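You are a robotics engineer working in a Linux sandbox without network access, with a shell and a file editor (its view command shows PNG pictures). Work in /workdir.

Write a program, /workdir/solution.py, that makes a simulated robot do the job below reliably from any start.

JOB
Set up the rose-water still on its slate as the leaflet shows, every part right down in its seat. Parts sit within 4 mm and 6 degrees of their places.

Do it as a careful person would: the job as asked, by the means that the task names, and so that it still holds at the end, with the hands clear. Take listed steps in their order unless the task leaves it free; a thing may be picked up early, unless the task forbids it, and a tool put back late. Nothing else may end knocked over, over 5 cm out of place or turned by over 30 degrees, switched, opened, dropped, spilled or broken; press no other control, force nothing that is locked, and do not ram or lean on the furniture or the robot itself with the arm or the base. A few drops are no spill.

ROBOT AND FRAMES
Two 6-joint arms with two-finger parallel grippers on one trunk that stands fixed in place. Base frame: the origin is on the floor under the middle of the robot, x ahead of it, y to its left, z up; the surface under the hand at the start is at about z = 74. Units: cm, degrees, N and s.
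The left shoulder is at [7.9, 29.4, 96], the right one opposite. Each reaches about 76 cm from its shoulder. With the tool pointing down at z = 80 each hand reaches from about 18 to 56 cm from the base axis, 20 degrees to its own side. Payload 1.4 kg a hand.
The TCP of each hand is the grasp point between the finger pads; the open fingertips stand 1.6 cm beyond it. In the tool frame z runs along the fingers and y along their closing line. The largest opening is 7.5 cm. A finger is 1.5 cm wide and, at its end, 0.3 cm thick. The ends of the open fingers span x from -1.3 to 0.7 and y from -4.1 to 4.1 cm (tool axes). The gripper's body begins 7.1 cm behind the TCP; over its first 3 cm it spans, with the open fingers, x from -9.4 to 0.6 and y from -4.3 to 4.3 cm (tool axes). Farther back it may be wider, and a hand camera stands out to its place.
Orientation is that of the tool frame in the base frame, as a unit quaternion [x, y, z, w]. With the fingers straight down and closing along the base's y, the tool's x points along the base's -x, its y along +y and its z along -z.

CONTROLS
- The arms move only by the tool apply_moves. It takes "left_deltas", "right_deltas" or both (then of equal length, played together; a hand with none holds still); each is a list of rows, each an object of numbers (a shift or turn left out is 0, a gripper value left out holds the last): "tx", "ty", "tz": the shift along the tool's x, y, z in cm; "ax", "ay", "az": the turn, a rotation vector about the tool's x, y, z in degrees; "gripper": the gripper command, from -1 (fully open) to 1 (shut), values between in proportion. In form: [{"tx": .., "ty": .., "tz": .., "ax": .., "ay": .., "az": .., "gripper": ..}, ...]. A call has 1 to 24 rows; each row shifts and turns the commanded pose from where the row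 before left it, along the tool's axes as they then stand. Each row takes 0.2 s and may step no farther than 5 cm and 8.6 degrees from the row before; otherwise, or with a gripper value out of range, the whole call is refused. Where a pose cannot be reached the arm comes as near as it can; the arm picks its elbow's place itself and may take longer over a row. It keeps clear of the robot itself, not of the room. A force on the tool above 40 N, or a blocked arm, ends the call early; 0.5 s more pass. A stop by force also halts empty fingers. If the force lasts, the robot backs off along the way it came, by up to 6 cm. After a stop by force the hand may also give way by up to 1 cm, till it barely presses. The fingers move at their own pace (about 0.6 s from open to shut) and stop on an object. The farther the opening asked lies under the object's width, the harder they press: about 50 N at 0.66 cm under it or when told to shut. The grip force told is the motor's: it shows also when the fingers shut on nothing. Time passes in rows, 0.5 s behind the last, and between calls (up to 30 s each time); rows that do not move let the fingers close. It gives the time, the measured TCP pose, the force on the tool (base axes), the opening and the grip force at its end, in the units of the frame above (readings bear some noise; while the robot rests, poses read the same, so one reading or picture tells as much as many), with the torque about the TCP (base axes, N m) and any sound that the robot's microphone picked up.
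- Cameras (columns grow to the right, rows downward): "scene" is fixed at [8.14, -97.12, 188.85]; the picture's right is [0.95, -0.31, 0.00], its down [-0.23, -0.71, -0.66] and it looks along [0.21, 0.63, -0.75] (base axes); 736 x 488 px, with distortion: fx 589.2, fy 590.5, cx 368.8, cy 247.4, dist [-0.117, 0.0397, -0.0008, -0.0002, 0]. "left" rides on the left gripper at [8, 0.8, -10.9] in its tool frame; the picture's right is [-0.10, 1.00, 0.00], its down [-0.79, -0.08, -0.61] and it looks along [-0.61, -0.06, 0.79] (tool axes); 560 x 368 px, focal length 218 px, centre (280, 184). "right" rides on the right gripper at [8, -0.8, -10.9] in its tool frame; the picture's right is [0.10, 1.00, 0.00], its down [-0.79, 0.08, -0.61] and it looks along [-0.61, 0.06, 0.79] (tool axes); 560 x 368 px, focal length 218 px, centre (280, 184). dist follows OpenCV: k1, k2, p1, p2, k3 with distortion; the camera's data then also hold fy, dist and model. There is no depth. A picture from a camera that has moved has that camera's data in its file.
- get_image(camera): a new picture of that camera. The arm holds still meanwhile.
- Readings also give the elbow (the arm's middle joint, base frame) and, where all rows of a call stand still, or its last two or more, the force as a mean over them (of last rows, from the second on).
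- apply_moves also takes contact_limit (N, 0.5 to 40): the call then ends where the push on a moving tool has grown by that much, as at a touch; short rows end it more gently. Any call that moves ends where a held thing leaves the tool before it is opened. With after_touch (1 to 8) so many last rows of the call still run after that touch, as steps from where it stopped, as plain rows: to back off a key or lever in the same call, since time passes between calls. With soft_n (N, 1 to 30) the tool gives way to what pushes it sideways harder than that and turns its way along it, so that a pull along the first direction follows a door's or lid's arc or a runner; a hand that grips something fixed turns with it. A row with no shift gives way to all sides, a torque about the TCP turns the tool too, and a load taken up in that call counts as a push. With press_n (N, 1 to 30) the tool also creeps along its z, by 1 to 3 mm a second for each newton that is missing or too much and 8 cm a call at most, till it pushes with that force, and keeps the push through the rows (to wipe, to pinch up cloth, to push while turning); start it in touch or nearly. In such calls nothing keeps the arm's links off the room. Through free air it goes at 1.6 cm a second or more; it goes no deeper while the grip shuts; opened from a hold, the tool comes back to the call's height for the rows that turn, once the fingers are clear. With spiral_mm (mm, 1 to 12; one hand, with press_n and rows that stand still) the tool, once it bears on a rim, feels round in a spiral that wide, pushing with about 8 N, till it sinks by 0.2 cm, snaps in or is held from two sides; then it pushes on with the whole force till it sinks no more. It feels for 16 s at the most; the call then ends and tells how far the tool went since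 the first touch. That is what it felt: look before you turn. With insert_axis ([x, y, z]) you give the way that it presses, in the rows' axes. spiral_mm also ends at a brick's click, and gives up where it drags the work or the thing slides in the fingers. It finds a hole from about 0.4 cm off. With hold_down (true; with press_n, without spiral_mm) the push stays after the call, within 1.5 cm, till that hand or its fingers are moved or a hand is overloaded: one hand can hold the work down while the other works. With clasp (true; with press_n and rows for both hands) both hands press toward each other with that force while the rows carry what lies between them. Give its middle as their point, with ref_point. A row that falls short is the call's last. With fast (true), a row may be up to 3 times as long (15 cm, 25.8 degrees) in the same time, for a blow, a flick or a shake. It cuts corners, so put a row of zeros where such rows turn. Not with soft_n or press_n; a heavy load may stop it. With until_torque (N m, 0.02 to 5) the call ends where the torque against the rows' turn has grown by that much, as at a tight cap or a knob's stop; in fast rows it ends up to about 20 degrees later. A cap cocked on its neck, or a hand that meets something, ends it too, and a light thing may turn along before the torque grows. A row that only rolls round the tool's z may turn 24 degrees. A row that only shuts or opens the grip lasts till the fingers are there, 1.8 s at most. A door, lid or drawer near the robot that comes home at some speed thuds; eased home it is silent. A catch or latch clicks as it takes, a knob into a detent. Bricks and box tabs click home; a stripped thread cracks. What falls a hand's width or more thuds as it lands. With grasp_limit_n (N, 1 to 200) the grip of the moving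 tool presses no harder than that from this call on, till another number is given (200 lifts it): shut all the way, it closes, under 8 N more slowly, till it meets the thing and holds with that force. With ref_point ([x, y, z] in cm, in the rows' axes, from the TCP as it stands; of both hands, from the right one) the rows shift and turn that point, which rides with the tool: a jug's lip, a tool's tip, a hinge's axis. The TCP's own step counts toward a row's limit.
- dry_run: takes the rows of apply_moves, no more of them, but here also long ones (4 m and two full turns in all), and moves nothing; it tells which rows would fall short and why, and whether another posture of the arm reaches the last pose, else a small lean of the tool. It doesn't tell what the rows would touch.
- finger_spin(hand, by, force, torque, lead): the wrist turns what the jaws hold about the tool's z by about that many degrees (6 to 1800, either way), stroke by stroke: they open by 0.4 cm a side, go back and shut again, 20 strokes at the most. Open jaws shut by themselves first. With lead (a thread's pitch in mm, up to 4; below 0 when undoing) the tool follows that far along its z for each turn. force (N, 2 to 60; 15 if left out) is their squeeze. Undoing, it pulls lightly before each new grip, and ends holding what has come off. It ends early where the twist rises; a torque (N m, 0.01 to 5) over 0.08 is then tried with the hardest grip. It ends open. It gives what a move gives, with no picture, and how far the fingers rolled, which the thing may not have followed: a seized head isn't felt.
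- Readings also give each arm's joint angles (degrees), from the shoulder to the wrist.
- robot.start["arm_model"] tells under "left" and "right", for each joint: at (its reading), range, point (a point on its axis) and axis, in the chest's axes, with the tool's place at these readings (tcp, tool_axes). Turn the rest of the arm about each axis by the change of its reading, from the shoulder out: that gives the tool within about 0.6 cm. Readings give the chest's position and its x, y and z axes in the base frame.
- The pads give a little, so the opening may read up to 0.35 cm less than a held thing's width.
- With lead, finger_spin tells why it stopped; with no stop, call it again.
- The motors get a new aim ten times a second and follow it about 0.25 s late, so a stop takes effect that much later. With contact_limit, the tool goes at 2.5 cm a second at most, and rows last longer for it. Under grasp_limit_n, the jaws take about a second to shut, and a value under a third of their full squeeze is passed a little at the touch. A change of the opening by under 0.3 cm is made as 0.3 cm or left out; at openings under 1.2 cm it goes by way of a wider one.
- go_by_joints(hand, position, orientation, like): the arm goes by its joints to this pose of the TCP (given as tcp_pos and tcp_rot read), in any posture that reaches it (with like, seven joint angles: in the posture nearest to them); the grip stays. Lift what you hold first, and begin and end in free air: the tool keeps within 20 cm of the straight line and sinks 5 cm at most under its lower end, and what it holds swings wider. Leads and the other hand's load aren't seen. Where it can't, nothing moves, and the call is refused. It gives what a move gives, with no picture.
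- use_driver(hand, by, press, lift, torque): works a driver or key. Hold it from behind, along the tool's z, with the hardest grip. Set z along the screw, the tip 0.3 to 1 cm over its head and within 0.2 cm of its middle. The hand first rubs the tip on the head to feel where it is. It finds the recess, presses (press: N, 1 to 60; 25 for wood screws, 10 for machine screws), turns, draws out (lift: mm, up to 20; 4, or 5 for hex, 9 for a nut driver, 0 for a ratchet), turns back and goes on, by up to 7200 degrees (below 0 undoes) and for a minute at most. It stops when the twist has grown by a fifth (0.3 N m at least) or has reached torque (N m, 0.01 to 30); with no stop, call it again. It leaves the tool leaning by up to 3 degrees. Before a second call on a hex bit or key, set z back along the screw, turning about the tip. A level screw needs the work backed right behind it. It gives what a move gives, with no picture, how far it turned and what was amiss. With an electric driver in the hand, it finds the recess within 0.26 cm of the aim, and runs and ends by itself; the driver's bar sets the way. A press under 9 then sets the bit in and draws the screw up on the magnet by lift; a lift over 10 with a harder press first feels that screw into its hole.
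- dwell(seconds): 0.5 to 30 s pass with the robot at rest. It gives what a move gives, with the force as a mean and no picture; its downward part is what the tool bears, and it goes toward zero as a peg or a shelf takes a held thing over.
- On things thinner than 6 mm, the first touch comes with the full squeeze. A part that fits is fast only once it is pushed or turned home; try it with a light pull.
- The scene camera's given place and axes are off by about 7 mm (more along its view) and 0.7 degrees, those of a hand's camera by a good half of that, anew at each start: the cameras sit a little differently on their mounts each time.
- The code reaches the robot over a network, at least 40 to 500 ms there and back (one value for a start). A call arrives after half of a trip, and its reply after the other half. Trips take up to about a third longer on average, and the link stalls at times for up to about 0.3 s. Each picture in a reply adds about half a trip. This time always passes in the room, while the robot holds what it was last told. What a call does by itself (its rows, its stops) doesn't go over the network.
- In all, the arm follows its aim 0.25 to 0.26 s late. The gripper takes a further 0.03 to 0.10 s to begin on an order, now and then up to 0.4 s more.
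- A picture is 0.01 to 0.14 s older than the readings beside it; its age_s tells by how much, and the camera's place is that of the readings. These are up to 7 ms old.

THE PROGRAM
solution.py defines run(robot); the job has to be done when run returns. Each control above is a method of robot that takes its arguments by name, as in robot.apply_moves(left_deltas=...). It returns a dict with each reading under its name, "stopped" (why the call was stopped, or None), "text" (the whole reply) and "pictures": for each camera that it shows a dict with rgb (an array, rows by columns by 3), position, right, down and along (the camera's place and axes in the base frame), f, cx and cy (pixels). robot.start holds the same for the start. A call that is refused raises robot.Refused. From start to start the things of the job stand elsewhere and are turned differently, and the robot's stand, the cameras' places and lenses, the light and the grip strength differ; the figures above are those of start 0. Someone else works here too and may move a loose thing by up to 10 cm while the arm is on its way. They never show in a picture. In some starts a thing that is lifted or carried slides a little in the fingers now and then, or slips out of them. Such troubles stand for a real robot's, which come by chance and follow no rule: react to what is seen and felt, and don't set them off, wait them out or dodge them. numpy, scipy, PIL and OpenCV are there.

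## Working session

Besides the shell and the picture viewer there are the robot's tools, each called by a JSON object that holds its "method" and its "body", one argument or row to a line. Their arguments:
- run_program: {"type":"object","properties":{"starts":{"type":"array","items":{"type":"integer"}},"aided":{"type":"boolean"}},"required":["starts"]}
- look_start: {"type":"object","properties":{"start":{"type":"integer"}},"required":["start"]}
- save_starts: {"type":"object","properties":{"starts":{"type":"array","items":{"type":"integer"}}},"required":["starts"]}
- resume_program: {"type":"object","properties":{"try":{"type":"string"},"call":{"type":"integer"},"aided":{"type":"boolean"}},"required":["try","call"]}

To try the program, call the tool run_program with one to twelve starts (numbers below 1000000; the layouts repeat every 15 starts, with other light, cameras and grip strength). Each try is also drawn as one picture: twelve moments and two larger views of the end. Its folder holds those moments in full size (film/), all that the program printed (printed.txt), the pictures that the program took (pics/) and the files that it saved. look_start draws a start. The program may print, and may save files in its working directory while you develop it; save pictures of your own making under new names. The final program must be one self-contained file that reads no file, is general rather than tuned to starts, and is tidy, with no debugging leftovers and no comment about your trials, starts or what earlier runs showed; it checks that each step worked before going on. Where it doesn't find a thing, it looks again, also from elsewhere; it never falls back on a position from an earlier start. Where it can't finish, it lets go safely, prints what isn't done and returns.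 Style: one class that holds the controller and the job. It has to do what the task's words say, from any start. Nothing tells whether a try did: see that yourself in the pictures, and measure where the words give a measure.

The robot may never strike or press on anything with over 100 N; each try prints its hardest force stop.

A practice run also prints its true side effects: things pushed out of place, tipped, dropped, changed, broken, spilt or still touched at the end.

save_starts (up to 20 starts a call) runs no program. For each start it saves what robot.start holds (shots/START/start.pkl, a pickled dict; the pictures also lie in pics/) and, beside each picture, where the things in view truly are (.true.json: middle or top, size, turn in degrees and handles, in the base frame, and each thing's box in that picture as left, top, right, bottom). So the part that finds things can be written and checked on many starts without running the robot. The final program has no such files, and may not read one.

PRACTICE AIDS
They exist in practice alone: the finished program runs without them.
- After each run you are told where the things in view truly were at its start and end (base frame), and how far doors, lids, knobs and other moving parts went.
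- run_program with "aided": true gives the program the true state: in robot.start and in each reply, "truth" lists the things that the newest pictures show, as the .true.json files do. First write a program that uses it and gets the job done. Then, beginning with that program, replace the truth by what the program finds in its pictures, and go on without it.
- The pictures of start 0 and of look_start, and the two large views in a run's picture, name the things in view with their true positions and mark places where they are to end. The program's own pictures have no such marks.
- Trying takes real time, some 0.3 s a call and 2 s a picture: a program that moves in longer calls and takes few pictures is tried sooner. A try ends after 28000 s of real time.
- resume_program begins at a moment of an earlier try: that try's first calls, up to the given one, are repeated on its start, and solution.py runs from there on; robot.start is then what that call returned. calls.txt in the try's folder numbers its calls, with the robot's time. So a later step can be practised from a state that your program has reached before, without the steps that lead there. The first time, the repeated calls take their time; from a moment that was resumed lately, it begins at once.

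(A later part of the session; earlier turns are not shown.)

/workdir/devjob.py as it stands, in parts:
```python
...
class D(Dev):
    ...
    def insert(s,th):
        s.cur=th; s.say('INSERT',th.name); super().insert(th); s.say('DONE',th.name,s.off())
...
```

```bash
cd /workdir && cat src/e_grips.py src/f_class.py src/j_move.py src/b_models.py
```

```text
# --------------------------------------------------------------------------------------------- seats and grips

def step(part, base, x, z, clear, *mouths, turns=0):
    """A part sits at x, z on its base, comes down from clear above that, and enters a mouth at each further height.

    A part that isn't free to face any way has so many turns that are alike.
    """
    return Record(part=part, base=base, bearers=[base] + [COIL] * (part == PIPE), seat=pose([x, 0, z]), clear=clear,
                  mouths=mouths, turns=turns)


STEPS = {s.part: s for s in (
    step(BURNER, SLATE, -7.5, 1.96, 3, 0.5), step(BOTTLE, SLATE, 8.5, 1.9, 3.5, 0.5),
    step(WICK, BURNER, 0, 2.12, 3.5, 1.0), step(CONE, BOTTLE, 0, 4.75, 4.3, 1.8),
    step(STOVE, SLATE, -7.5, 1.89, 7.5, 0.5), step(TRIPOD, SLATE, 8.5, 1.82, 11, 0.8, turns=3),
    step(BOILER, STOVE, 0, 7.0, 3.5, 1.0, turns=2), step(POT, TRIPOD, 0, 11.32, 3, 0.55),
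    step(SIEVE, BOILER, 0, 7.0, 4.3, 1.8), step(COIL, POT, 0, -1.3, 11, 5.5, 2.4),
    step(COLUMN, BOILER, 0, 8.0, 4, 0.8), step(HELMET, COLUMN, 0, 5.02, 3.3, 0.8),
    step(PIPE, HELMET, 8, 0.6, 3.5, 1.2, turns=1), step(DIAL, PIPE, -8, 8.54, 3.7, 1.5))}
PUSH, RUBS = 1.0, (0.17, 0.33)

# For things that aren't round: the turn after which they look alike, and the turns that colours can't tell apart.
UNROUND = {SLATE: (360, [0, 180]), LEAFLET: (360, [0]), STEPPED: (360, [0, 180]), DRILLED: (180, [0]), PIPE: (360, [0]),
           BOILER: (180, range(0, 180, 15)), TRIPOD: (120, range(0, 120, 10)), COIL: (90, range(0, 360, 45))}
ROUNDS = [(LEAFLET, STOVE, TRIPOD), (DRILLED, STEPPED, BOILER, POT), (PIPE, HELMET, COLUMN, COIL, BURNER, BOTTLE),
          (SIEVE, CONE, DIAL, WICK)]
# Where a hand goes to look over the table: heading, distance, height, pitch and the heading that it looks toward.
SURVEY = [(22, 28, 102, 12), (30, 39, 97, 28, -38), (2, 42, 100, 18), (-22, 36, 98, 26, 35), (-28, 38, 102, 24),
          (-45, 30, 102, 12), (-5, 25, 101, 5)]
STANDS = [(PIPE, STEPPED, pose(0.6 * Z)), (WICK, DRILLED, pose([9.75, 0, 2.4])), (WICK, DRILLED, pose([-9.75, 0, 2.4]))]


def hold(frame, gap, aside=0, slant=0, toll=0):
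    """Pads so far apart on a frame's z (or at a height on the part's axis) or aside of it, the hand either way round.

    They close across that line or at a slant to it. A makeshift hold has a toll; one over 4 is so rough that
    the part may shift as the pads close.
    """
    frame = pose(frame * Z) if np.isscalar(frame) else frame
    return [(frame, pose(y * Y, turn(X, a)), gap, toll) for y, a in sorted({(aside, slant), (-aside, -slant)})]


HOLDS = {
    BURNER: hold(1.7, 5.4),
    BOTTLE: hold(3.2, 3.76) + hold(6.05, 1.84),
    WICK: (hold(1.6, 2.2) + hold(1.85, 2.2) + hold(1.3, 2.2, toll=1) + hold(0.5, 1.3, toll=3)
           + hold(1.45, 3, -0.16, 65, toll=5)),
    CONE: (hold(3.4, 4) + hold(1, 0.9, toll=3) + hold(3.5, 0.15, 1.94, toll=4) + hold(1.9, 4.5, 0.78, 60, toll=5)
           + hold(3, 1.9, 1.3, 110, toll=9)),
    STOVE: hold(7, 0.3, 5.3) + hold(1, 0.23, 5.27, toll=2),
    TRIPOD: hold(11.1, 1.8, 4.3),
    BOILER: hold(8.2, 5.9),
    POT: hold(6.6, 0.22, 4.05),
    SIEVE: hold(2.25, 1.2) + hold(0.12, 5.2, toll=4),
    COIL: hold(10.8, 1.9) + hold(1.3, 0.86),
    COLUMN: (hold(3.5, 5.74) + hold(5, 5.74) + hold(5.6, 5.94) + hold(0.9, 6.1, toll=3) + hold(4.9, 0.25, 2.8, toll=4)
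             + hold(2.9, 5.8, 2.4, 90, toll=4)),
    HELMET: hold(6.1, 1.9) + hold(0.6, 5.9, toll=6),
    PIPE: (hold(pose([-8, 0, 9.3]), 1.3) + hold(pose([8, 0, 2.7]), 1.14)
           + hold(pose([0, 0, 7.02], turn(Y, 103.8)), 1.14)),
    DIAL: (hold(2.6, 3.5) + hold(2.3, 3.5, toll=1) + hold(1, 0.4, toll=4) + hold(2.6, 1, 1.2, 90, toll=4)
           + hold(1.57, 3.45, 0.82, 58, toll=5))}
SQUEEZE = {BOTTLE: 32, CONE: 22, DIAL: 25, WICK: 35, SIEVE: 35}
WEIGHTS = {STOVE: 1.9, TRIPOD: 1.1, BOILER: 1.7, POT: 0.9, COIL: 0.8, COLUMN: 0.5, HELMET: 0.6, BURNER: 0.5}
TIPPY = (COIL, CONE, DIAL)
SPINS, APPROACH, LIFT, SHOVE = 36, 5.5, 4, 4.2
ALL_ROUND = spin(np.arange(SPINS)[:, None] * 360 / SPINS)


def make_grips(name, body):
    """The hand's poses in a part's frame, by spin and kind, with their costs and each kind's gap between the pads."""
    pitches = np.arange(-172, 181, 8) if name in (PIPE, COIL) else np.r_[-170:-100:10, -100:100:5, 100:181:10]
    depths = [(0, 0, 0), (0, 0.6, 0.2), (0.25, 1.1, 0.7)] + [(0.3, 1.35, 2)] * (name in (COLUMN, CONE, DIAL, WICK))
    kinds = [(frame, pads @ pose(R=tool_turn(0, pitch)) @ pose([-x, 0, -z]), gap, cost + toll, toll > 4)
             for frame, pads, gap, toll in HOLDS[name] for pitch in pitches for x, z, cost in depths]
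    frames, local, gaps, costs, rough = map(np.array, zip(*kinds))
    hands, clear = frames @ ALL_ROUND @ local, True
    for widths, least in ((opening(gaps), 0.2), (gaps, -0.7)):
        balls = np.array([hand_balls(0, width) for width in widths])
        room = np.array([body.distance(carry(T, balls[..., :3]).reshape(-1, 3)).reshape(len(gaps), -1) for T in hands])
        clear &= ((room - balls[..., 3]) / balls[..., 4]).min(-1) > least
    some = clear.any(0)
    return Record(name=name, T=hands[:, some], gap=gaps[some], rough=rough[some],
                  cost=np.where(clear, costs, np.inf)[:, some])


def middle(thing, T):
    return carry(T, [thing.body.centre])[0]


def opening(gap, spare=3.0):
    return np.minimum(gap + spare, 7.5)


def touching(body, R):
    return pose(-(body.cloud @ R[2]).min() * Z, R)


def resting_poses(name, body, doubt=0.0):
    """The poses in which a part lies still on a flat top at z = 0, with some doubt as to where its weight is."""
    if name == PIPE:
        return [touching(body, turn(X, 94.6 * side) @ turn(Z, -1.5 * side)) for side in (1, -1)]
    r, z = np.hypot(*body.cloud[:, :2].T), body.cloud[:, 2]
    outlines = np.r_[np.c_[r, z], np.c_[-r, z]].round(2)
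    hull, weight = ConvexHull(outlines), np.array([0, body.skin[:, 2].mean()])
    poses = {0: np.eye(4)}
    for (a, b), (nr, nz, offset) in zip(outlines[hull.simplices], hull.equations):
        if nr > -0.01 and -doubt < (weight - a) @ unit(b - a) < norm(b - a) + doubt and norm(b - a) > 1 - doubt:
            tilt = np.degrees(np.arctan2(abs(nr), -nz))
            poses.setdefault(round(tilt / 6), pose(-offset * Z, turn(Y, tilt)))
    return list(poses.values())


def table_poses(thing, fallen):
    """The poses, turned every way, in which a thing may be met on a flat top; only tippy ones fall by themselves."""
    rests = resting_poses(thing.name, thing.body, 0.3 * fallen) if thing.name in STEPS else [np.eye(4)]
    return [spin(a) @ T for T in rests if fallen or T[2, 2] > (-0.99 if thing.name in TIPPY else 0.99)
            for a in np.arange(0, UNROUND.get(thing.name, [1])[0] if abs(T[2, 2]) > 0.99 else 360,
                               np.clip(60 / thing.body.radius, 4, 30))]


def stances(name, body):
    """The poses in which a part may be left on a flat top: its resting poses, and leans from which it falls to one."""
    found, weight = [], [body.skin[:, :3].mean(0)]
    for rest, T in enumerate(resting_poses(name, body)):
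        upright = T[2, 2] > 0.99
        if T[2, 2] < -0.99 or upright and name in (COIL, DIAL):
            continue
        found.append(Record(T=T, rest=rest, steady=True, cost=6 * (name in TIPPY) if upright else 1.5))
        for a in (-55, -30, 30, 55)[2 * upright:] if name != PIPE else ():
            leans = [touching(body, R) for R in turn(Y, np.linspace(0, 1.2 * a, 7)) @ T[:3, :3]]
            if (np.diff([carry(lean, weight)[0, 2] for lean in leans]) > 0).all():
                found.append(Record(T=leans[5], rest=rest, steady=False, cost=abs(a) / 30))
    for stance in found:
        stance.T = pose(-carry(stance.T, [body.centre])[0] * [1, 1, 0]) @ stance.T
    return found


def surface(body, rng, count=900):
    """So many random points on a body's sharp edges, and twice as many on its faces."""
    edges, faces = rng.choice(body.creases, count), rng.choice(body.skin, 2 * count)
    return np.vstack([edges[:, :3] + edges[:, 3:] * rng.uniform(-0.17, 0.17, (count, 1)),
                      faces[:, :3] + np.cross(faces[:, 3:], rng.uniform(-0.25, 0.25, (2 * count, 3)))])


def pad_contacts(points):
    """How closing pads would meet points given in tool frames: the gap, its middle, and the risk of slipping off."""
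    x, y, z = np.moveaxis(points.astype(np.float32), -1, 0)
    depth = np.minimum(np.minimum(1.55 - z, 0.62 - x), np.minimum(1.6 + x - z, 3.5 - abs(y)))
    reach = np.array([[np.where(depth > least, side * y, -9) for side in (1, -1)] for least in (0, 0.3, 0.55, 0.8)])
    outer, inner, *deeper = reach.max(-1)
    a, b = points[np.arange(len(points)), reach[0].argmax(-1)]
    slope = np.degrees(np.arctan((outer - inner).max(0) / 0.3)) + angle(a - b, Y) / 2 + 90 * (inner.sum(0) < 0.5)
    shallow = 8 * np.minimum(outer - deeper, 0.6).max(1).sum(0)
    return outer.sum(0).clip(0), (a + b)[:, 1] / 2 * (outer.sum(0) > 0), slope + shallow


def box_distance(points, low, high):
    return norm(points - np.clip(points, low, high), axis=-1)


def ball_distance(points, balls):
    square = (points ** 2).sum(1)[:, None] - 2 * points @ balls[:, :3].T + (balls[:, :3] ** 2).sum(1)
    return (np.sqrt(np.maximum(square, 0)) - balls[:, 3]).min(1)


# ---------------------------------------------------------------------------------------------------- the job

def sigmas(shift, degrees):
    """The covariance of a twist with these spreads, given for all three axes or for each."""
    return np.diag(np.r_[np.broadcast_to(shift, 3), np.radians(np.broadcast_to(degrees, 3))] ** 2)


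ARM_ERRORS = [np.diag(np.radians([0.8, 0.8, 0.8, 3.5, 3.5, 2.5]) ** 2),
              np.diag(np.radians([0.05, 0.06, 0.1, 0.5, 0.7, 0.3]) ** 2),
              sigmas(0.9, 0.9), sigmas(0.07, 0.22), sigmas(0.35, 0.45)]
WANDER = slice(18, 24)


class Setback(Exception):
    """A step didn't go as planned."""


class StillBuilder:
    """Sees, plans and moves for the whole job."""

    def __init__(self, robot):
        self.robot = robot
        self.rng = np.random.default_rng(1)
        self.fingers = {side: make_finger(side) for side in (1, -1)}
        self.palm = solid(box('black', (-9.6, 1), (-6.4, 6.4), (-11, -6)))
        self.things = {name: Record(name=name, body=body, T=None, holder=None, misses=0, at=slice(6 * i, 6 * i + 6))
                       for i, (name, body) in enumerate(make_bodies().items(), 10)}
        for name in STEPS:
            self.things[name].grips = make_grips(name, self.things[name].body)
        self.arms = [Record(name=name, side=side, root=np.array([6, 30 * side, 96.0]), at=slice(at, at + 30),
                            held=None, gap=0, table=[], seen_at=np.eye(4), lag=np.c_[np.zeros(6), DRAG],
                            lag_doubt=np.array([np.diag([1, s ** 2]) for s in DRAG_SPREAD]))
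                     for name, side, at in (('left', 1, 0), ('right', -1, 30))]
        self.x = np.zeros(60 + 6 * len(self.things))
        self.P = block_diag(*ARM_ERRORS * 2, np.zeros((len(self.x) - 60,) * 2))
        self.seated, self.inland, self.lost, self.shoved = [], None, {}, False
        self.read(robot.start)
        for arm in self.arms:
            arm.aim = arm.q
            arm.mount = inv(forward(arm, arm.q)[0]) @ self.camera_reading(robot.start['pictures'][arm.name])

    # ------------------------------------------------------------------------------------------ what is known
    # The state holds five sixes for each arm (joint offsets, joint give under load, the base's place, a slowly
    # wandering rest and the camera's mount) and a twist for each thing, which rides with the hand that holds it.

    def read(self, reply):
        for arm in self.arms:
            turned = Rotation.from_quat(reply[arm.name + '_tcp_rot']).as_matrix()
            arm.q = backward(arm, pose(reply[arm.name + '_tcp_pos'], turned))
            if np.isnan(arm.q).any():
                arm.q = np.delete(np.array(reply[arm.name + '_joint angles'], float), 2)
            arm.width = reply[arm.name + '_grip_width']
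        return reply

    @staticmethod
    def camera_reading(picture):
        axes = np.array([picture['right'], picture['down'], picture['along']], float).T
        return pose(picture['position'], Rotation.from_matrix(axes).as_matrix())

    def other(self, arm):
        return self.arms[arm is self.arms[0]]

    def posture(self, arm, q):
        """The hand's true pose at joint readings q, and the true points and axes of the joints."""
        offsets, give, base, wander, _ = self.x[arm.at].reshape(5, 6)
        T, points, axes = forward(arm, q + np.degrees(offsets + give * burden(arm, q)))
        base = twist(base, arm.root)
        return base @ T @ twist(wander), carry(base, points), axes

    def hand(self, arm):
        return self.posture(arm, arm.q)[0]

    def joints_for(self, arm, T):
        """The joint readings at which the hand truly has the poses T."""
        offsets, give, base, wander, _ = self.x[arm.at].reshape(5, 6)
        q = backward(arm, inv(twist(base, arm.root)) @ T @ inv(twist(wander)))
        q = np.where(q[..., 2:3] > FOREARM_BEND + 7, q, np.nan) - np.degrees(offsets)
        return q - np.degrees(give * burden(arm, q))

    def hand_link(self, arm, q):
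        """The hand's pose, and its twist in the base frame for each change of the state."""
        T, points, axes = self.posture(arm, q)
        joints = np.c_[np.cross(points, axes), axes].T
        A = np.zeros((6, len(self.x)))
        A[:, arm.at][:, :24] = np.hstack([joints, joints * burden(arm, q), adjoint(pose(arm.root)), adjoint(T)])
        return T, A

    def linked(self, parent, T, at):
        """The pose and twists of something that sits at T on a parent, with its own twist in the state."""
        T, A = parent[0] @ T @ twist(self.x[at]), parent[1].copy()
        A[:, at] = adjoint(T)
        return T, A

    def parent_link(self, arm):
        return self.hand_link(arm, arm.q) if arm else (np.eye(4), np.zeros((6, len(self.x))))

    def place(self, thing):
        return self.hand(thing.holder) @ thing.T if thing.holder else thing.T

    def settle_state(self):
        for thing in self.things.values():
            if thing.T is not None:
                thing.T = thing.T @ twist(self.x[thing.at])
            self.x[thing.at] = 0

    def belief(self):
        """A copy of the whole estimate, to go back to."""
        return self.x.copy(), self.P.copy(), [t.T for t in self.things.values()], [arm.seen_at for arm in self.arms]

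    def believe(self, belief):
        self.x, self.P = belief[0].copy(), belief[1].copy()
        for thing, T in zip(self.things.values(), belief[2]):
            thing.T = T
        for arm, T in zip(self.arms, belief[3]):
            arm.seen_at = T

    def put(self, thing, T, covariance):
        """Starts a thing's estimate afresh."""
        thing.T, thing.misses = T, 0
        self.P[thing.at], self.P[:, thing.at] = 0, 0
        self.loosen(thing, covariance)

    def loosen(self, thing, covariance):
        self.P[thing.at, thing.at] += covariance

    def jolt(self, arm, scale):
        """Allows for the play in an arm's joints, which a touch shifts without the readings showing it."""
        self.P[arm.at, arm.at][WANDER, WANDER] += sigmas(0.08, 0.25) * scale ** 2

    def hand_over(self, thing, arm):
        """From now on the thing rides with that arm's hand, or with none."""
        T, A = self.linked(self.parent_link(thing.holder), thing.T, thing.at)
        parent = self.parent_link(arm)
        F = np.eye(len(self.x))
        F[thing.at] = adjoint(inv(T)) @ (A - parent[1])
        self.P = F @ self.P @ F.T
        for hand in filter(None, (thing.holder, arm)):
            hand.held = thing if hand is arm else None
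            hand.lag_doubt[:, 0, 0] += 0.1
        thing.T, thing.holder = inv(parent[0]) @ T, arm

    def learn(self, A, error, noise):
        """Takes in a measurement that is off by the error and changes by A with the state."""
        gain = self.P @ A.T @ inv(A @ self.P @ A.T + noise)
        self.x += gain @ error
        self.P = self.P - gain @ A @ self.P

    # ------------------------------------------------------------------------------------------------- moving

    def send(self, arm, rows, **options):
        """Plays rows; after a stop the arm's aim is set anew to where it rests."""
        try:
            reply = self.read(self.robot.apply_moves(**{arm.name + '_deltas': rows}, **options))
            stopped = reply['stopped'] or 'out of reach' in reply['text'] and 'it fell short'
        except self.robot.Refused as refusal:
            stopped = refusal
        if stopped:
            self.read(self.robot.dwell(seconds=1))
            arm.aim = arm.q - arm.lag[:, 0] - self.droop(arm, arm.q)
            arm.lag_doubt[:, 0, 0] += 1
            T = forward(arm, arm.aim)[0]
            with suppress(self.robot.Refused):
                self.read(self.robot.go_by_joints(
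                    hand=arm.name, position=T[:3, 3].tolist(), like=np.insert(arm.aim, 2, 0).tolist(),
                    orientation=Rotation.from_matrix(T[:3, :3]).as_quat().tolist()))
            raise Setback(f'the {arm.name} arm was stopped: {stopped}')

    def drive(self, arm, aims):
        """Leads the arm's aim through postures, one for each row."""
        chain = [arm.aim]
        for aim in np.clip(aims, LOWEST - 2.5, HIGHEST + 2.5):
            size = untwist(inv(forward(arm, chain[-1])[0]) @ forward(arm, aim)[0])
            count = int(max(norm(size[:3]) / 4.2, np.degrees(norm(size[3:])) / 7.2)) + 1
            chain += list(np.linspace(chain[-1], aim, count + 1)[1:])
        T = forward(arm, np.array(chain))[0]
        steps = [untwist(move) * np.repeat([1, np.degrees(1)], 3) for move in inv(T[:-1]) @ T[1:]]
        rows = [dict(zip(('tx', 'ty', 'tz', 'ax', 'ay', 'az'), values.tolist())) for values in steps]
        for first in range(0, len(rows), 24):
            self.send(arm, rows[first:first + 24])
        arm.aim = chain[-1]

    @staticmethod
    def droop(arm, q, push=0):
        """How far the weight of what the hand holds bends each joint, where its seat bears so many newtons."""
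        if not arm.held:
            return 0
        T, points, axes = forward(arm, q)
        levers = carry(T @ arm.held.T, [arm.held.body.centre]) - points
        return (axes * np.cross(levers, 0.01 * (push - WEIGHTS.get(arm.held.name, 0.3)) * Z)).sum(1) / STIFFNESS

    def follow(self, arm, path, push=None):
        """Takes the arm through postures, each joint aimed ahead by its sag and drag, which free moves teach.

        A move that may meet something has a downward push in newtons for each posture.
        """
        aims, slid, start = [], np.zeros(6), arm.q
        lag = np.clip(start - arm.aim - self.droop(arm, start), arm.lag @ [1, -1.5], arm.lag @ [1, 1.5])
        for move, q, load in zip(np.diff(np.vstack([start, path]), axis=0), path, push or [0] * len(path)):
            slid = np.where(slid * move < 0, move, slid + move)
            lag = lag + (arm.lag[:, 0] - np.sign(move) * arm.lag[:, 1] - lag) * np.minimum(abs(move) / 0.1, 1)
            aims.append(q - lag - self.droop(arm, q, load))
        self.drive(arm, aims)
        self.jolt(arm, push is not None)
        arm.lag_doubt[:, 0, 0] += 0.002 + (0.012 * abs(path[-1] - start).max()) ** 2
        arm.lag_doubt[:, 1, 1] += 0.0003
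        for j in np.flatnonzero((push is None) & (abs(slid) > 0.5)):
            slope, doubt = np.array([1, -np.sign(slid[j])]), arm.lag_doubt[j]
            gain = doubt @ slope / (slope @ doubt @ slope + 0.02)
            miss = arm.q[j] - path[-1][j] + lag[j] - slope @ arm.lag[j]
            arm.lag[j] = np.clip(arm.lag[j] + gain * miss, [-5, 0.05], [5, 1.6])
            doubt -= np.outer(gain, slope @ doubt)

    def postures(self, arm, poses):
        path = self.joints_for(arm, np.array(poses))
        if not (abs(path - (LOWEST + HIGHEST) / 2) < (HIGHEST - LOWEST) / 2 + 3).all():
            raise Setback(f'the {arm.name} hand can\'t reach there')
        return path

    def glide(self, arm, T, speed=0.7, push=None):
        """Takes the hand straight to the pose T, by so many cm a row; there it may push down with some newtons."""
        start = self.hand(arm)
        move = untwist(inv(start) @ T)
        count = int(max(norm(move[:3]), 14 * norm(move[3:])) / speed) + 2
        shares = list(1 - (1 - np.arange(1, count + 1) / count) ** 1.3) + [1, 1] * bool(push)
        path = self.postures(arm, [start @ twist(move * share) for share in shares])
        self.follow(arm, path, push and [0] * count + [push / 2, push])

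    def travel(self, arm, goal):
        path = self.route(arm, goal)
        if path is None:
            self.follow(arm, self.wriggle(arm))
            path = self.route(arm, goal)
        if path is None:
            raise Setback(f'no clear way for the {arm.name} arm')
        self.follow(arm, path)

    def open_to(self, arm, width):
        if abs(arm.width - width) > 0.3:
            self.send(arm, [{'gripper': float(1 - width / 3.75)}])

    def around_root(self, arm, heading, far, height, pitch, aim=None):
        """The posture with the hand so far out toward a heading, which counts outward from straight ahead."""
        p = arm.root + turn(Z, arm.side * heading) @ [far, 0, height - arm.root[2]]
        return self.joints_for(arm, pose(p, tool_turn(arm.side * (heading if aim is None else aim), pitch)))

    def park(self, arm):
        goal = self.around_root(arm, 25, 26, 101, 15)
        if abs(arm.q - goal).max() > 5:
            self.travel(arm, goal)

# ------------------------------------------------------------------------------------------------ the things

TABLE = 74.0
SLATE, SOCKETS, STEPPED, DRILLED, LEAFLET = 'slate base', (90, 210, 330), 'stepped rest', 'drilled rest', 'leaflet'
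BURNER, BOTTLE, WICK, CONE = 'spirit burner', 'receiving bottle', 'wick holder', 'steel drip cone'
STOVE, TRIPOD, BOILER, POT = 'black stove ring', 'black tripod', 'copper boiler', 'cooler pot'
SIEVE, COIL, COLUMN, HELMET = 'petal sieve', 'cooling coil', 'petal column', 'copper helmet'
PIPE, DIAL = 'vapour pipe', 'dial thermometer'


def make_leaflet():
    """The leaning card and the space behind it; only its face is matched with pictures."""
    wedge = solid(block('white', [(x, y, z) for x in (-21.05, 21.05) for y, z in ((0, 0), (13.9, 26.3), (19, 0))]))
    wedge.creases = wedge.creases[wedge.creases[:, 1] < 0.1 + wedge.creases[:, 2] * 13.9 / 26.3]
    wedge.skin = wedge.skin[wedge.skin[:, 4] < -0.5]
    return wedge


def make_bodies():
    """The solid of each thing, standing upright on its origin."""
    turns = np.linspace(0, 4, 57)
    helix = np.c_[3.35 * np.cos(2 * np.pi * turns), 3.35 * np.sin(2 * np.pi * turns), 3.7 + 1.025 * turns]
    feet = [turn(Z, a) @ X * 4.7 for a in SOCKETS]
    return {
        SLATE: solid(
            box('slate', (-14.95, 14.95), (-7.45, 7.45), (0.4, 1.8)),
            *[lathe('brass', [r, 1.8, r + 0.3, 1.8, r + 0.3, 2.27, r, 2.27], x * X)
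              for r, x in ((5.55, -7.5), (2.8, -7.5), (2.0, 8.5))],
            *[lathe('brass', [.42, 1.8, .8, 1.8, .8, 2.6, .66, 2.6, .42, 2.33], f + 8.5 * X) for f in feet]),
        LEAFLET: make_leaflet(),
        STOVE: solid(lathe('black', [5.15, 0, 5.38, 0, 5.38, 7.75, 5.5, 7.75, 5.5, 8, 5.15, 8])),
        TRIPOD: solid(
            lathe('black', [3.4, 10.8, 5.2, 10.8, 5.2, 11.3, 4.6, 11.3, 4.6, 11.8, 4.3, 11.8, 4.3, 11.3, 3.4, 11.3]),
            *[lathe('black', [0, 0, .32, 0, .32, 10.8, 0, 10.8], f) for f in feet]),
        BOILER: solid(
            lathe('copper', [0, 0, 4.95, 0, 4.95, .8, 5.8, .85, 5.95, 1.3, 6.05, 2.8, 5.85, 4.5, 5.5, 5.55, 5.1, 6,
                             4.4, 6.45, 2.95, 7.1, 2.95, 8.8, 2.7, 8.8, 2.7, 7, 2.25, 7, 2.25, 6.7, 0, 6.7]),
            *[tube('brass', .22, [s * 5.6, -1.4, 4.75, s * 8.05, -1.4, 5.8, s * 8.05, 1.4, 5.8, s * 5.6, 1.4, 4.75])
              for s in (1, -1)]),
        POT: solid(lathe('copper', [.52, 0, 4.12, 0, 4.12, 7.4, 4.2, 7.4, 4.2, 7.6, 3.95, 7.6, 3.95, .3, 1.12, .3,
                                    1.12, 1.4, .72, 1.4, .52, 1.1])),
        DRILLED: solid(box('wood', (-12.25, 12.25), (-3.5, 3.5), (0, 3.4))),
        STEPPED: solid(box('wood', (-10.2, 10.2), (-2.4, 2.4), (0, 1.8)),
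                       box('wood', (-10.2, -5.8), (-2.4, 2.4), (0, 6.8))),
        PIPE: solid(
            lathe('copper', [0, 5, .5, 5, .5, 6.2, .65, 6.2, .65, 10.1, .38, 10.1, .3, 9.9, .3, 8, 0, 8], -8 * X),
            lathe('brass', [0, 6.2, .95, 6.2, .95, 6.55, 0, 6.55], -8 * X),
            tube('copper', .57, [-7.4, 0, 7.66, -4, 0, 8, 6.6, 0, 5.4, 7.6, 0, 4.7, 8, 0, 3.55, 8, 0, 1.75]),
            lathe('brass', [0, 1.2, .95, 1.2, .95, 1.55, 0, 1.55], 8 * X),
            lathe('copper', [0, 0, .5, 0, .5, 1.2, 0, 1.2], 8 * X)),
        HELMET: solid(lathe('copper', [0, 0, 2.6, 0, 2.6, .8, 3.05, .8, 3.05, 1, 2.85, 1, 3.4, 1.8, 3.6, 2.3, 3.6, 2.75,
                                       3.4, 3.3, 2.85, 4.1, 2, 4.7, .95, 5.2, .95, 6.8, .77, 6.8, .62, 6.6, .62, 5.2,
                                       0, 5.2])),
        COLUMN: solid(lathe('copper', [2.35, 0, 2.6, 0, 2.6, .8, 3.05, .8, 3.05, 1, 2.87, 1, 2.87, 5.6, 2.97, 5.6,
                                       2.97, 5.8, 2.68, 5.8, 2.68, 1, 2.35, 1])),
        COIL: solid(
            lathe('copper', [0, 0, .43, 0, .43, 2.6, 0, 2.6]),
            lathe('brass', [0, 2.6, 1, 2.6, 1, 3.2, 0, 3.2]),
            tube('copper', .35, np.vstack([[0.6, 0, 3.05], helix, [0.6, 0, 8.95]])),
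            lathe('brass', [0, 8.9, .65, 8.9, .95, 9.4, .95, 11.8, .78, 11.8, .63, 11.6, .63, 10, 0, 10])),
        BURNER: solid(lathe('brass', [0, 0, 2.7, 0, 2.7, 2.1, 2.55, 2.3, 1.2, 2.6, 1.2, 3.2, .9, 3.2, .78, 3.05,
                                      .78, 2, 0, 2])),
        SIEVE: solid(lathe('copper', [0, 0, 2.6, 0, 2.6, .25, 0, .25]),
                     lathe('brass', [0, .25, .35, .25, .35, 1.55, .6, 1.55, .6, 2.7, .52, 2.8, 0, 2.8])),
        BOTTLE: solid(lathe('glass', [0, 0, 1.88, 0, 1.88, 4.25, .92, 5.4, .92, 6.6, .65, 6.6, .65, 4.5, 0, 4.5])),
        DIAL: solid(lathe('steel', [0, 0, .2, .2, .2, 1.5, .5, 1.5, .5, 2.1, 1.75, 2.1, 1.75, 3.05, 0, 3.05]),
                    lathe('white', [0, 3, 1.62, 3, 1.62, 3.1, 0, 3.1])),
        CONE: solid(lathe('steel', [0, 0, .45, 0, .45, 1.8, 1, 1.8, 1, 2, 2, 3, 2, 3.8, 1.88, 3.8, 1.88, 3.1,
                                    .27, 1.9, 0, 1.9])),
        WICK: solid(lathe('brass', [0, 0, .65, 0, .65, 1, 1.1, 1, 1.1, 1.85, .4, 1.85, .4, 2.3, 0, 2.3]),
                    lathe('white', [0, 2.3, .33, 2.3, .33, 2.9, 0, 2.9])),
    }


def make_finger(side):
    """One finger in the tool's frame, with its pad at y = 0."""
    cuts = [[(x, side * y, z) for x in across for y in through] for z, across, through in (
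        (1.58, (0, .6), (-.08, .21)), (1, (-.67, .68), (-.06, .28)), (-1.3, (-2.92, .68), (.05, .71)),
        (-6.1, (-7.1, .72), (.34, 2.65)))]
    finger = solid(*[block('black', a + b) for a, b in zip(cuts, cuts[1:])])
    finger.creases = finger.creases[(abs(finger.creases[:, 5]) > 0.1) | (finger.creases[:, 2] > 1.5)]
    return finger
```

```bash
cd /workdir && cat devjob.py devrun.py sm.py t61.py t27.py; ls runs | tail -12; cat build.py
```

```text
"dev: verbose job wrapper"
from devrun import *
def kind(p): return getattr(p.finish,'func',p.finish).__name__
class D(Dev):
    cur=None; verbose=1
    def say(s,*a):
        print(*a,file=s.log,flush=True)
    def __init__(s,robot):
        s.log=open('log.txt','w'); super().__init__(robot)
    def off(s):
        th=s.cur
        if th is None or th.T is None: return ''
        T=s.place(th); G=s.seat_pose(th.name); d=T[:3,3]-G[:3,3]
        return 'off %s tilt %.1f'%(d,angle(T[:3,2],Z)) if norm(d)<14 else ''
    def glide(s,arm,T,*a,**k):
        super().glide(arm,T,*a,**k); H=s.hand(arm)
        s.say('  glide err',H[:3,3]-T[:3,3],'%.1f'%np.degrees(norm(untwist(inv(T)@H)[3:])),s.off())
    def search(s,th,views,fallen=False):
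        O=super().search(th,views,fallen)
        if fallen: s.say('SEARCH',[short(t.name) for t in th],*['%s%s t%d %.2f/%.2f'%(short(o.thing.name),o.place.round(1),angle(o.T[:3,2],Z),o.rank,o.rating) for o in O[:4]])
        return O
    def accept(s,o,least):
        was=o.thing.T; super().accept(o,least)
        if was is None and o.thing.T is not None and s.inland is not None and least!=.4: t=s.truth.get(o.thing.name,{}); s.say('FOUND',o.thing.name,o.place,'%d'%angle(o.T[:3,2],Z),'%.2f'%o.rating,'true',t.get('centre'),t.get('tilt'))
    def recover(s,th):
        s.say('RECOVER width',th.holder.width); super().recover(th)
    def put_aside(s,th):
        s.say('ASIDE',th.name,th.misses); super().put_aside(th)
    def move(s,th,early=False):
        try: super().move(th,early)
        except Exception:
            import traceback; s.say('GIVEUP',traceback.format_exc()); raise
    def lose(s,th):
        s.say('LOSE',th.name,th.T[:3,3],s.truth.get(th.name,{}).get('centre')); super().lose(th)
    def survey(s):
        t=time.time(); super().survey(); save(s,'survey'); s.say('SURVEY %.0f'%(time.time()-t))
    def set_down(s,th,T):
        s.say('SET_DOWN',th.name,T[:3,3],T[:3,2]); super().set_down(th,T)
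    def tell(s,n,arms,sups,t=None):
        e=''
        if t and t.name in s.truth and t.T is not None: e='true c%s foot %.1f tilt %s'%(s.truth[t.name]['centre'],s.truth[t.name]['foot_top_z'][0],s.truth[t.name]['tilt'])
        bad=[short(k)+':%.2f/%d'%(x.share,x.length) for sp in sups for k,x in sp.items() if k in s.things and x.share<.33 and x.length>20]
        s.say(' look',n,''.join(a.name[0] for a in arms),*['%.2f/%d'%(sp[t.name].share,sp[t.name].length) for sp in sups if t and t.name in sp],s.off(),e,*bad)
    def look(s,arm):
        v=super().look(arm); s.tell(v.n,[arm],[v.support]); return v
    def absorb(s,v,*a):
        s.lastsup=getattr(s,'lastsup',[])[-5:]+[super().absorb(v,*a).support]; return v
    def confirm(s,t,*arms):
        s.lastsup=[]
        try: b=super().confirm(t,*arms)
        except Setback: s.tell(s.nshot,arms,s.lastsup,t); raise
        s.tell('%d%s'%(s.nshot,'*'*(len(s.lastsup)//len(arms)-1)),arms,b.supports,t); return b
    def follow(s,arm,path,push=None):
        super().follow(arm,path,push)
        if push and len(push)==11 and push[0]: s.say('  rub',s.off())
    def pick(s,th,p):
        s.cur=None; s.say('PICK',th.name,p.arm.name,'cost %.1f pitch %d %s t=%d'%(p.cost,angle((th.T@p.grip)[:3,2],-Z),kind(p),s.t)); super().pick(th,p); s.say(' width',p.arm.width,'gap',p.gap)
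    def shove(s,r,p):
        s.say('SHOVE',r.name,p.cost,p.way,p.T[:3,3],'true',s.truth.get(r.name,{}).get('centre')); super().shove(r,p); s.say(' shoved to',r.T[:3,3],'true',s.truth.get(r.name))
    def withdraw(s,arm,gap,T):
        if abs(arm.width-gap)>.5: s.say('  WITHDRAW width',arm.width,'gap',gap)
        super().withdraw(arm,gap,T)
    def pass_on(s,th,plan):
        p=plan; s.say('PASS',th.name,p.arm.name,middle(th,p.target),'gap',p.gap); super().pass_on(th,p)
    def insert(s,th):
        s.cur=th; s.say('INSERT',th.name); super().insert(th); s.say('DONE',th.name,s.off())
def call_of(run,n):
    return [int(l.split()[0]) for l in open(f'/workdir/runs/{run}/calls.txt') if 'get_image' in l][n-1]
def resumed(robot,run,n,cls=D):
    "a builder as it stood right after look n of that run"
    J=offline(int(run.split('start')[1])%15,cls); J.log=open('log.txt','w'); os.makedirs('snap',exist_ok=True)
    v=J.load('/workdir/runs/'+run,n); J.absorb(v); J.robot=robot; J.nshot=n; return J
SEATS={BURNER:(7.5,1.8),BOTTLE:(-8.5,1.8),WICK:(7.5,4),CONE:(-8.5,6.6),STOVE:(7.5,1.8),TRIPOD:(-8.5,1.8),BOILER:(7.5,8.8),POT:(-8.5,13),SIEVE:(7.5,15.8),COIL:(-8.5,11.8),COLUMN:(7.5,16.8),HELMET:(7.5,21.8),PIPE:(-.5,22.4),DIAL:(7.5,31.0)}
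def report(J):
    tr=J.robot.get_image(camera='scene').get('truth')
    if tr is None: return
    for o in tr: J.truth[o['name']]=o
    if SLATE not in J.truth: return
    S=J.truth[SLATE]; bad=[]; R=turn(Z,S['yaw']+90)
    for n,(y,z) in SEATS.items():
        o=J.truth.get(n)
        if not o: bad.append(short(n)+' unseen'); continue
        d=np.r_[o['centre'][:2],o['foot_top_z'][0]]-np.r_[S['centre'][:2],74]-R@[0,y,z]
        if norm(d[:2])>.33 or abs(d[2])>.21 or o['tilt']>3: bad.append('%s %s tilt %s'%(short(n),d.round(1),o['tilt']))
    print('CHECK',bad or 'all good','looks',J.nshot)
def hook(J):
    import still
    def p(*a):
        print(*a); J.say(a[0].replace('Setback:','SETBACK'))
    still.print=p; return J
def main(robot):
    J=hook(D(robot))
    try: J.work()
    finally: report(J)
class Dropper(D):
    "practice: lets go of some parts on the way"
    def arm_drops(s,share,only=None):
        r=np.random.default_rng(int(os.getcwd().split('start')[-1])); s.drops={}
        for n in STEPS:
            k,f=r.choice([1,2,2,2,3,4]),r.uniform(.25,1)
            if r.random()<share and (not only or short(n) in only): s.drops[n]=[k,f]
        return s
    def follow(s,arm,path,push=None):
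        d=arm.held and s.drops.get(arm.held.name)
        if d:
            d[0]-=1
            if d[0]==0:
                super().follow(arm,path[:max(1,int(len(path)*d[1]))]); s.say('DROP',arm.held.name,s.place(arm.held)[:3,3])
                s.send(arm,[{'gripper':float(1-opening(arm.gap,1.5)/3.75)}]); s.robot.dwell(seconds=1); s.send(arm,[{'gripper':1.0}]); raise Setback('practice drop')
        super().follow(arm,path,push)
def drops(robot,share,only=None):
    J=hook(Dropper(robot).arm_drops(share,only))
    try: J.work()
    finally: report(J)
def carry_on(robot,run,n):
    J=hook(resumed(robot,run,n))
    try:
        for _ in range(20):
            for name in J.undone()[:1]: J.say('MOVE',name); J.move(J.things[name])
    finally: J.stand_back(); report(J)
def first(robot,count):
    J=hook(D(robot))
    try:
        J.survey()
        for n in STEPS: J.move(J.things[n],True)
        for n in list(STEPS)[:count]: J.move(J.things[n])
    except Setback as e: print('GAVE UP',e)
    J.stand_back()
"dev wrapper: logs looks and calls"
from dev import *
import os
class Dev(StillBuilder):
    def __init__(s,robot):
        s.nshot=0; s.t=0; s.calls=[]; s.truth={}; super().__init__(robot); os.makedirs('snap',exist_ok=True)
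    def read(s,reply):
        s.t=reply.get('time_s',0); s.last=reply; return super().read(reply)
    def state(s):
        return dict(x=s.x.copy(),P=s.P.copy(),seated=list(s.seated),lost=dict(s.lost),inland=None if s.inland is None else s.inland.astype(np.float16),things={n:(t.T,t.holder and t.holder.name) for n,t in s.things.items()},extra={n:{k:v for k,v in vars(t).items() if k in('gap','misses')} for n,t in s.things.items()},
          arms={a.name:{k:v for k,v in vars(a).items() if k!='held'} for a in s.arms})
    def restore(s,d):
        s.x=d['x'].copy(); s.P=d['P'].astype(float); s.seated=list(d['seated']); s.inland=d.get('inland'); s.lost=dict(d.get('lost',{})); A={a.name:a for a in s.arms}
        for a in s.arms: vars(a).update(d['arms'][a.name]); a.held=None; a.table=list(a.table)
        for n,(T,h) in d['things'].items():
            t=s.things[n]; t.T=T; t.holder=A.get(h)
            if h: A[h].held=t
            vars(t).update(d.get('extra',{}).get(n,{}))
    def shoot(s,arm):
        g=s.robot.get_image; box=[]
        class Spy:
            def get_image(_,**k): box.append(g(**k)); return box[0]
        r=s.robot; s.robot=Spy()
        try: v=super().shoot(arm)
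        finally: s.robot=r
        for o in box[0].get('truth',[]): s.truth[o['name']]=o
        s.nshot+=1; v.n=s.nshot
        d={k:x for k,x in vars(v).items() if k not in('arm','tones','maps','rgb')}; d['arm']=arm.name
        pickle.dump(dict(view=d,state=s.state(),truth=box[0].get('truth'),t=s.t,jpg=cv2.imencode('.png',v.rgb)[1]),open('snap/%03d.pkl'%v.n,'wb'))
        return v
    def load(s,run,n,restore=True):
        d=pickle.load(open('%s/snap/%03d.pkl'%(run,n),'rb'))
        if restore: s.restore(d['state'])
        v=Record(**d['view']); v.arm=s.arms[v.arm=='right']; v.rgb=cv2.imdecode(d['jpg'],1); v.tones=tones(v.rgb); v.maps={}; v.wander=0; v.truth=d['truth']; return v
class Null:
    def __init__(s,start=0): s.start=pickle.load(open(f'/workdir/shots/{start}/start.pkl','rb'))
def offline(start=0,cls=Dev):
    J=cls.__new__(cls); J.nshot=0; J.t=0; J.calls=[]; J.truth={}; StillBuilder.__init__(J,Null(start)); return J
def save(J,tag): pickle.dump(J.state(),open('snap/%s.pkl'%tag,'wb'))
"summary of run logs"
import sys,glob,re
for r in sorted(sum([glob.glob('/workdir/runs/%s*'%a) for a in sys.argv[1:]],[])):
    out=[]; n=0
    for l in open(r+'/log.txt'):
        w=l.split() or ['']
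        if w[0]=='look': n+=len(w[2]); last=w[1]
        if w[0]=='SURVEY': out.append('survey %s/%d'%(w[1],n)); n=0
        if w[0]=='PICK': m=re.search(r'(\w+) (left|right) cost (\S+) pitch (\d+) (\w+)',l); out.append('%s:%s%s/%s%s'%(m[1][:4],m[2][0],m[3],m[4],{'insert':'','set_down':'S','put_aside':'P','pass_on':'H'}[m[5]])); n=0
        if w[0]=='DONE': out[-1]+='=%d'%n
        if w[0]=='LOSE': out.append('LOSE-'+w[2][:4])
        if w[0]=='DROP': out.append('\n  DROP'+l[l.index('['):].strip().replace(' ','_').replace('__','_'))
        if w[0]=='FOUND': out.append('FOUND(t%s/%s %s)'%(l.split(']')[1].split()[0],w[-1],l.split(']')[1].split()[1]))
        if w[0]=='ASIDE': out.append('ASIDE')
        if w[0]=='GIVEUP': out.append('GIVEUP')
        if w[0]=='SETBACK' and 'practice' not in l: out.append('[%s@%s]'%(l[8:70].strip(),last))
    print(r.split('/')[-1],' '.join(out))
"boiler yaw estimate vs truth"
from lay import *
for run in sorted(sum([glob.glob('runs/%s*'%a) for a in sys.argv[1:]],[])):
    out=[]; last=None
    for f in sorted(glob.glob(run+'/snap/[0-9]*.pkl'))[14::]:
        d=pickle.load(open(f,'rb')); s=d['state']; T,h=s['things'][BOILER]; t=[o for o in d['truth'] or [] if o['name']==BOILER]
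        if T is not None and not h and t:
            e=(np.degrees(np.arctan2(T[1,0],T[0,0]))-t[0]['yaw']+90)%180-90; k=BOILER in s['seated']
            if k!=last or not k and abs(e-out[-1][1])>4: out.append((f[-7:-4],round(e),t[0]['yaw'],k)); last=k
            if k: break
    print(run[5:],out)
"overlay crops: run:snap:thing:span ... (overlay only, or with + also plain)"
from devrun import *
J=offline(0); ims=[]; N={short(n):n for n in J.things}
for a in sys.argv[1:]:
    run,n,name,span=a.rstrip('+').split(':'); v=J.load('runs/'+run.replace('_','_start'),int(n)); th=J.things[N[name]]; J.absorb(v,[th.name])
    c=carry(J.place(th),[th.body.centre])[0]
    ims+=[vw.label(overlay(J,v,400,only=o,crop=(c,float(span))),a) for o in ([[]] if a[-1]=='+' else [])+[None]]
vw.sheet(ims,4)
033_start45
033_start46
034_start45
035_start45
036_start43
036_start45
036_start47
036_start48
036_start49
036_start50
036_start51
036_start52
import glob,sys
code=''.join(open(f).read() for f in sorted(glob.glob('/workdir/src/*.py')))
open('/workdir/still.py','w').write(code)
if 'final' in sys.argv: open('/workdir/solution.py','w').write(code)
```

```bash
cd /workdir && cat > solution.py <<'E'
import sys; sys.path.insert(0,'/workdir')
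from devjob import *
def run(robot): print('nothing')
E
grep -v '^  glide\|^  rub' runs/036_start48/log.txt | grep -n -A16 'PICK copper boiler'
```

```text
94:PICK copper boiler left cost 1.9 pitch 39 insert t=466
95- look 94** l 0.42/200  true c[47.7, 62.5, 78.4] foot 74.0 tilt 0
96- look 95** l 0.44/194  true c[47.7, 62.5, 78.4] foot 74.0 tilt 0
97- look 96** l 0.43/189  true c[47.7, 62.5, 78.4] foot 74.0 tilt 0
98- look 97** l 0.44/184  true c[47.3, 62.1, 81.4] foot 76.8 tilt 1
99- width 5.83 gap 5.9
100-INSERT copper boiler
101- look 98** l 0.41/179 off [-0.16  0.35  3.4 ] tilt 1.4 true c[54.7, 17.8, 90.6] foot 86.2 tilt 0
102- look 99 r 0.56/72 off [-0.2   0.4   3.24] tilt 1.4 true c[54.6, 17.8, 90.5] foot 86.1 tilt 0
103- look 101** lr 0.40/181 0.55/74 off [ 0.01 -0.13  2.05] tilt 0.3 true c[54.8, 17.4, 89.2] foot 84.6 tilt 2
104- look 103** lr 0.40/182 0.57/77 off [ 0.04 -0.16  0.63] tilt 0.1 true c[54.9, 17.4, 87.9] foot 83.2 tilt 2
105- look 105 lr 0.57/211 0.58/86 off [-0.03 -0.07 -0.05] tilt 1.0 true c[54.8, 17.5, 87.2] foot 82.8 tilt 0
106-DONE copper boiler off [-0.03 -0.07 -0.05] tilt 1.0
107-PICK cooler pot right cost 1.0 pitch 34 insert t=529
108- look 106** r 0.54/199  true c[49.1, -13.4, 77.8] foot 74.0 tilt 0
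109- look 107** r 0.55/208  true c[49.1, -13.4, 77.8] foot 74.0 tilt 0
110- look 108** r 0.55/201  true c[49.1, -13.4, 77.8] foot 74.0 tilt 0
```

{"method": "run_program", "body": {
  "starts": [0]
}}

```text
start 0: the program ran to its end; ended at 0 s after 0 calls; force stops 0; side effects: none; picture: runs/037_start0/film.png
truly, at the start (base frame, cm): spirit burner middle [34.0, 17.0, 75.6], turned -85.0 degrees; wick holder middle [66.5, -20.5, 77.9], turned -90.0 degrees; black stove ring middle [60.6, 25.6, 78.0], turned 0.0 degrees; copper boiler middle [46.6, 43.3, 78.4], turned -141.0 degrees; petal sieve middle [46.0, 23.6, 75.4], turned 92.0 degrees; petal column middle [63.4, 49.8, 76.9], turned 87.0 degrees; copper helmet middle [35.5, 27.7, 77.4], turned -86.0 degrees; receiving bottle middle [37.2, -37.7, 77.3], turned 175.0 degrees; steel drip cone middle [44.2, -33.0, 75.9], turned 127.0 degrees; black tripod middle [42.7, -49.6, 79.9], turned -137.0 degrees; cooler pot middle [33.3, -14.9, 77.8], turned -178.0 degrees; cooling coil middle [51.9, -24.0, 79.9], turned -92.0 degrees; vapour pipe middle [38.3, 2.2, 79.7], turned -65.0 degrees; dial thermometer middle [65.9, -4.0, 75.5], turned -69.0 degrees; stepped rest middle [38.3, 2.2, 77.4], turned -65.0 degrees; slate base middle [54.8, 0.0, 75.3], turned -90.0 degrees
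truly, at the end (base frame, cm): spirit burner middle [34.0, 17.0, 75.6], turned -85.0 degrees; wick holder middle [66.5, -20.5, 77.9], turned -90.0 degrees; black stove ring middle [60.6, 25.6, 78.0], turned 0.0 degrees; copper boiler middle [46.6, 43.3, 78.4], turned -141.0 degrees; petal sieve middle [46.0, 23.6, 75.4], turned 92.0 degrees; petal column middle [63.4, 49.8, 76.9], turned 87.0 degrees; copper helmet middle [35.5, 27.7, 77.4], turned -86.0 degrees; receiving bottle middle [37.2, -37.7, 77.3], turned 175.0 degrees; steel drip cone middle [44.2, -33.0, 75.9], turned 127.0 degrees; black tripod middle [42.7, -49.6, 79.9], turned -137.0 degrees; cooler pot middle [33.3, -14.9, 77.8], turned -178.0 degrees; cooling coil middle [51.9, -24.0, 79.9], turned -92.0 degrees; vapour pipe middle [38.3, 2.2, 79.7], turned -65.0 degrees; dial thermometer middle [65.9, -4.0, 75.5], turned -69.0 degrees; stepped rest middle [38.3, 2.2, 77.4], turned -65.0 degrees; slate base middle [54.8, 0.0, 75.3], turned -90.0 degrees
nothing
```

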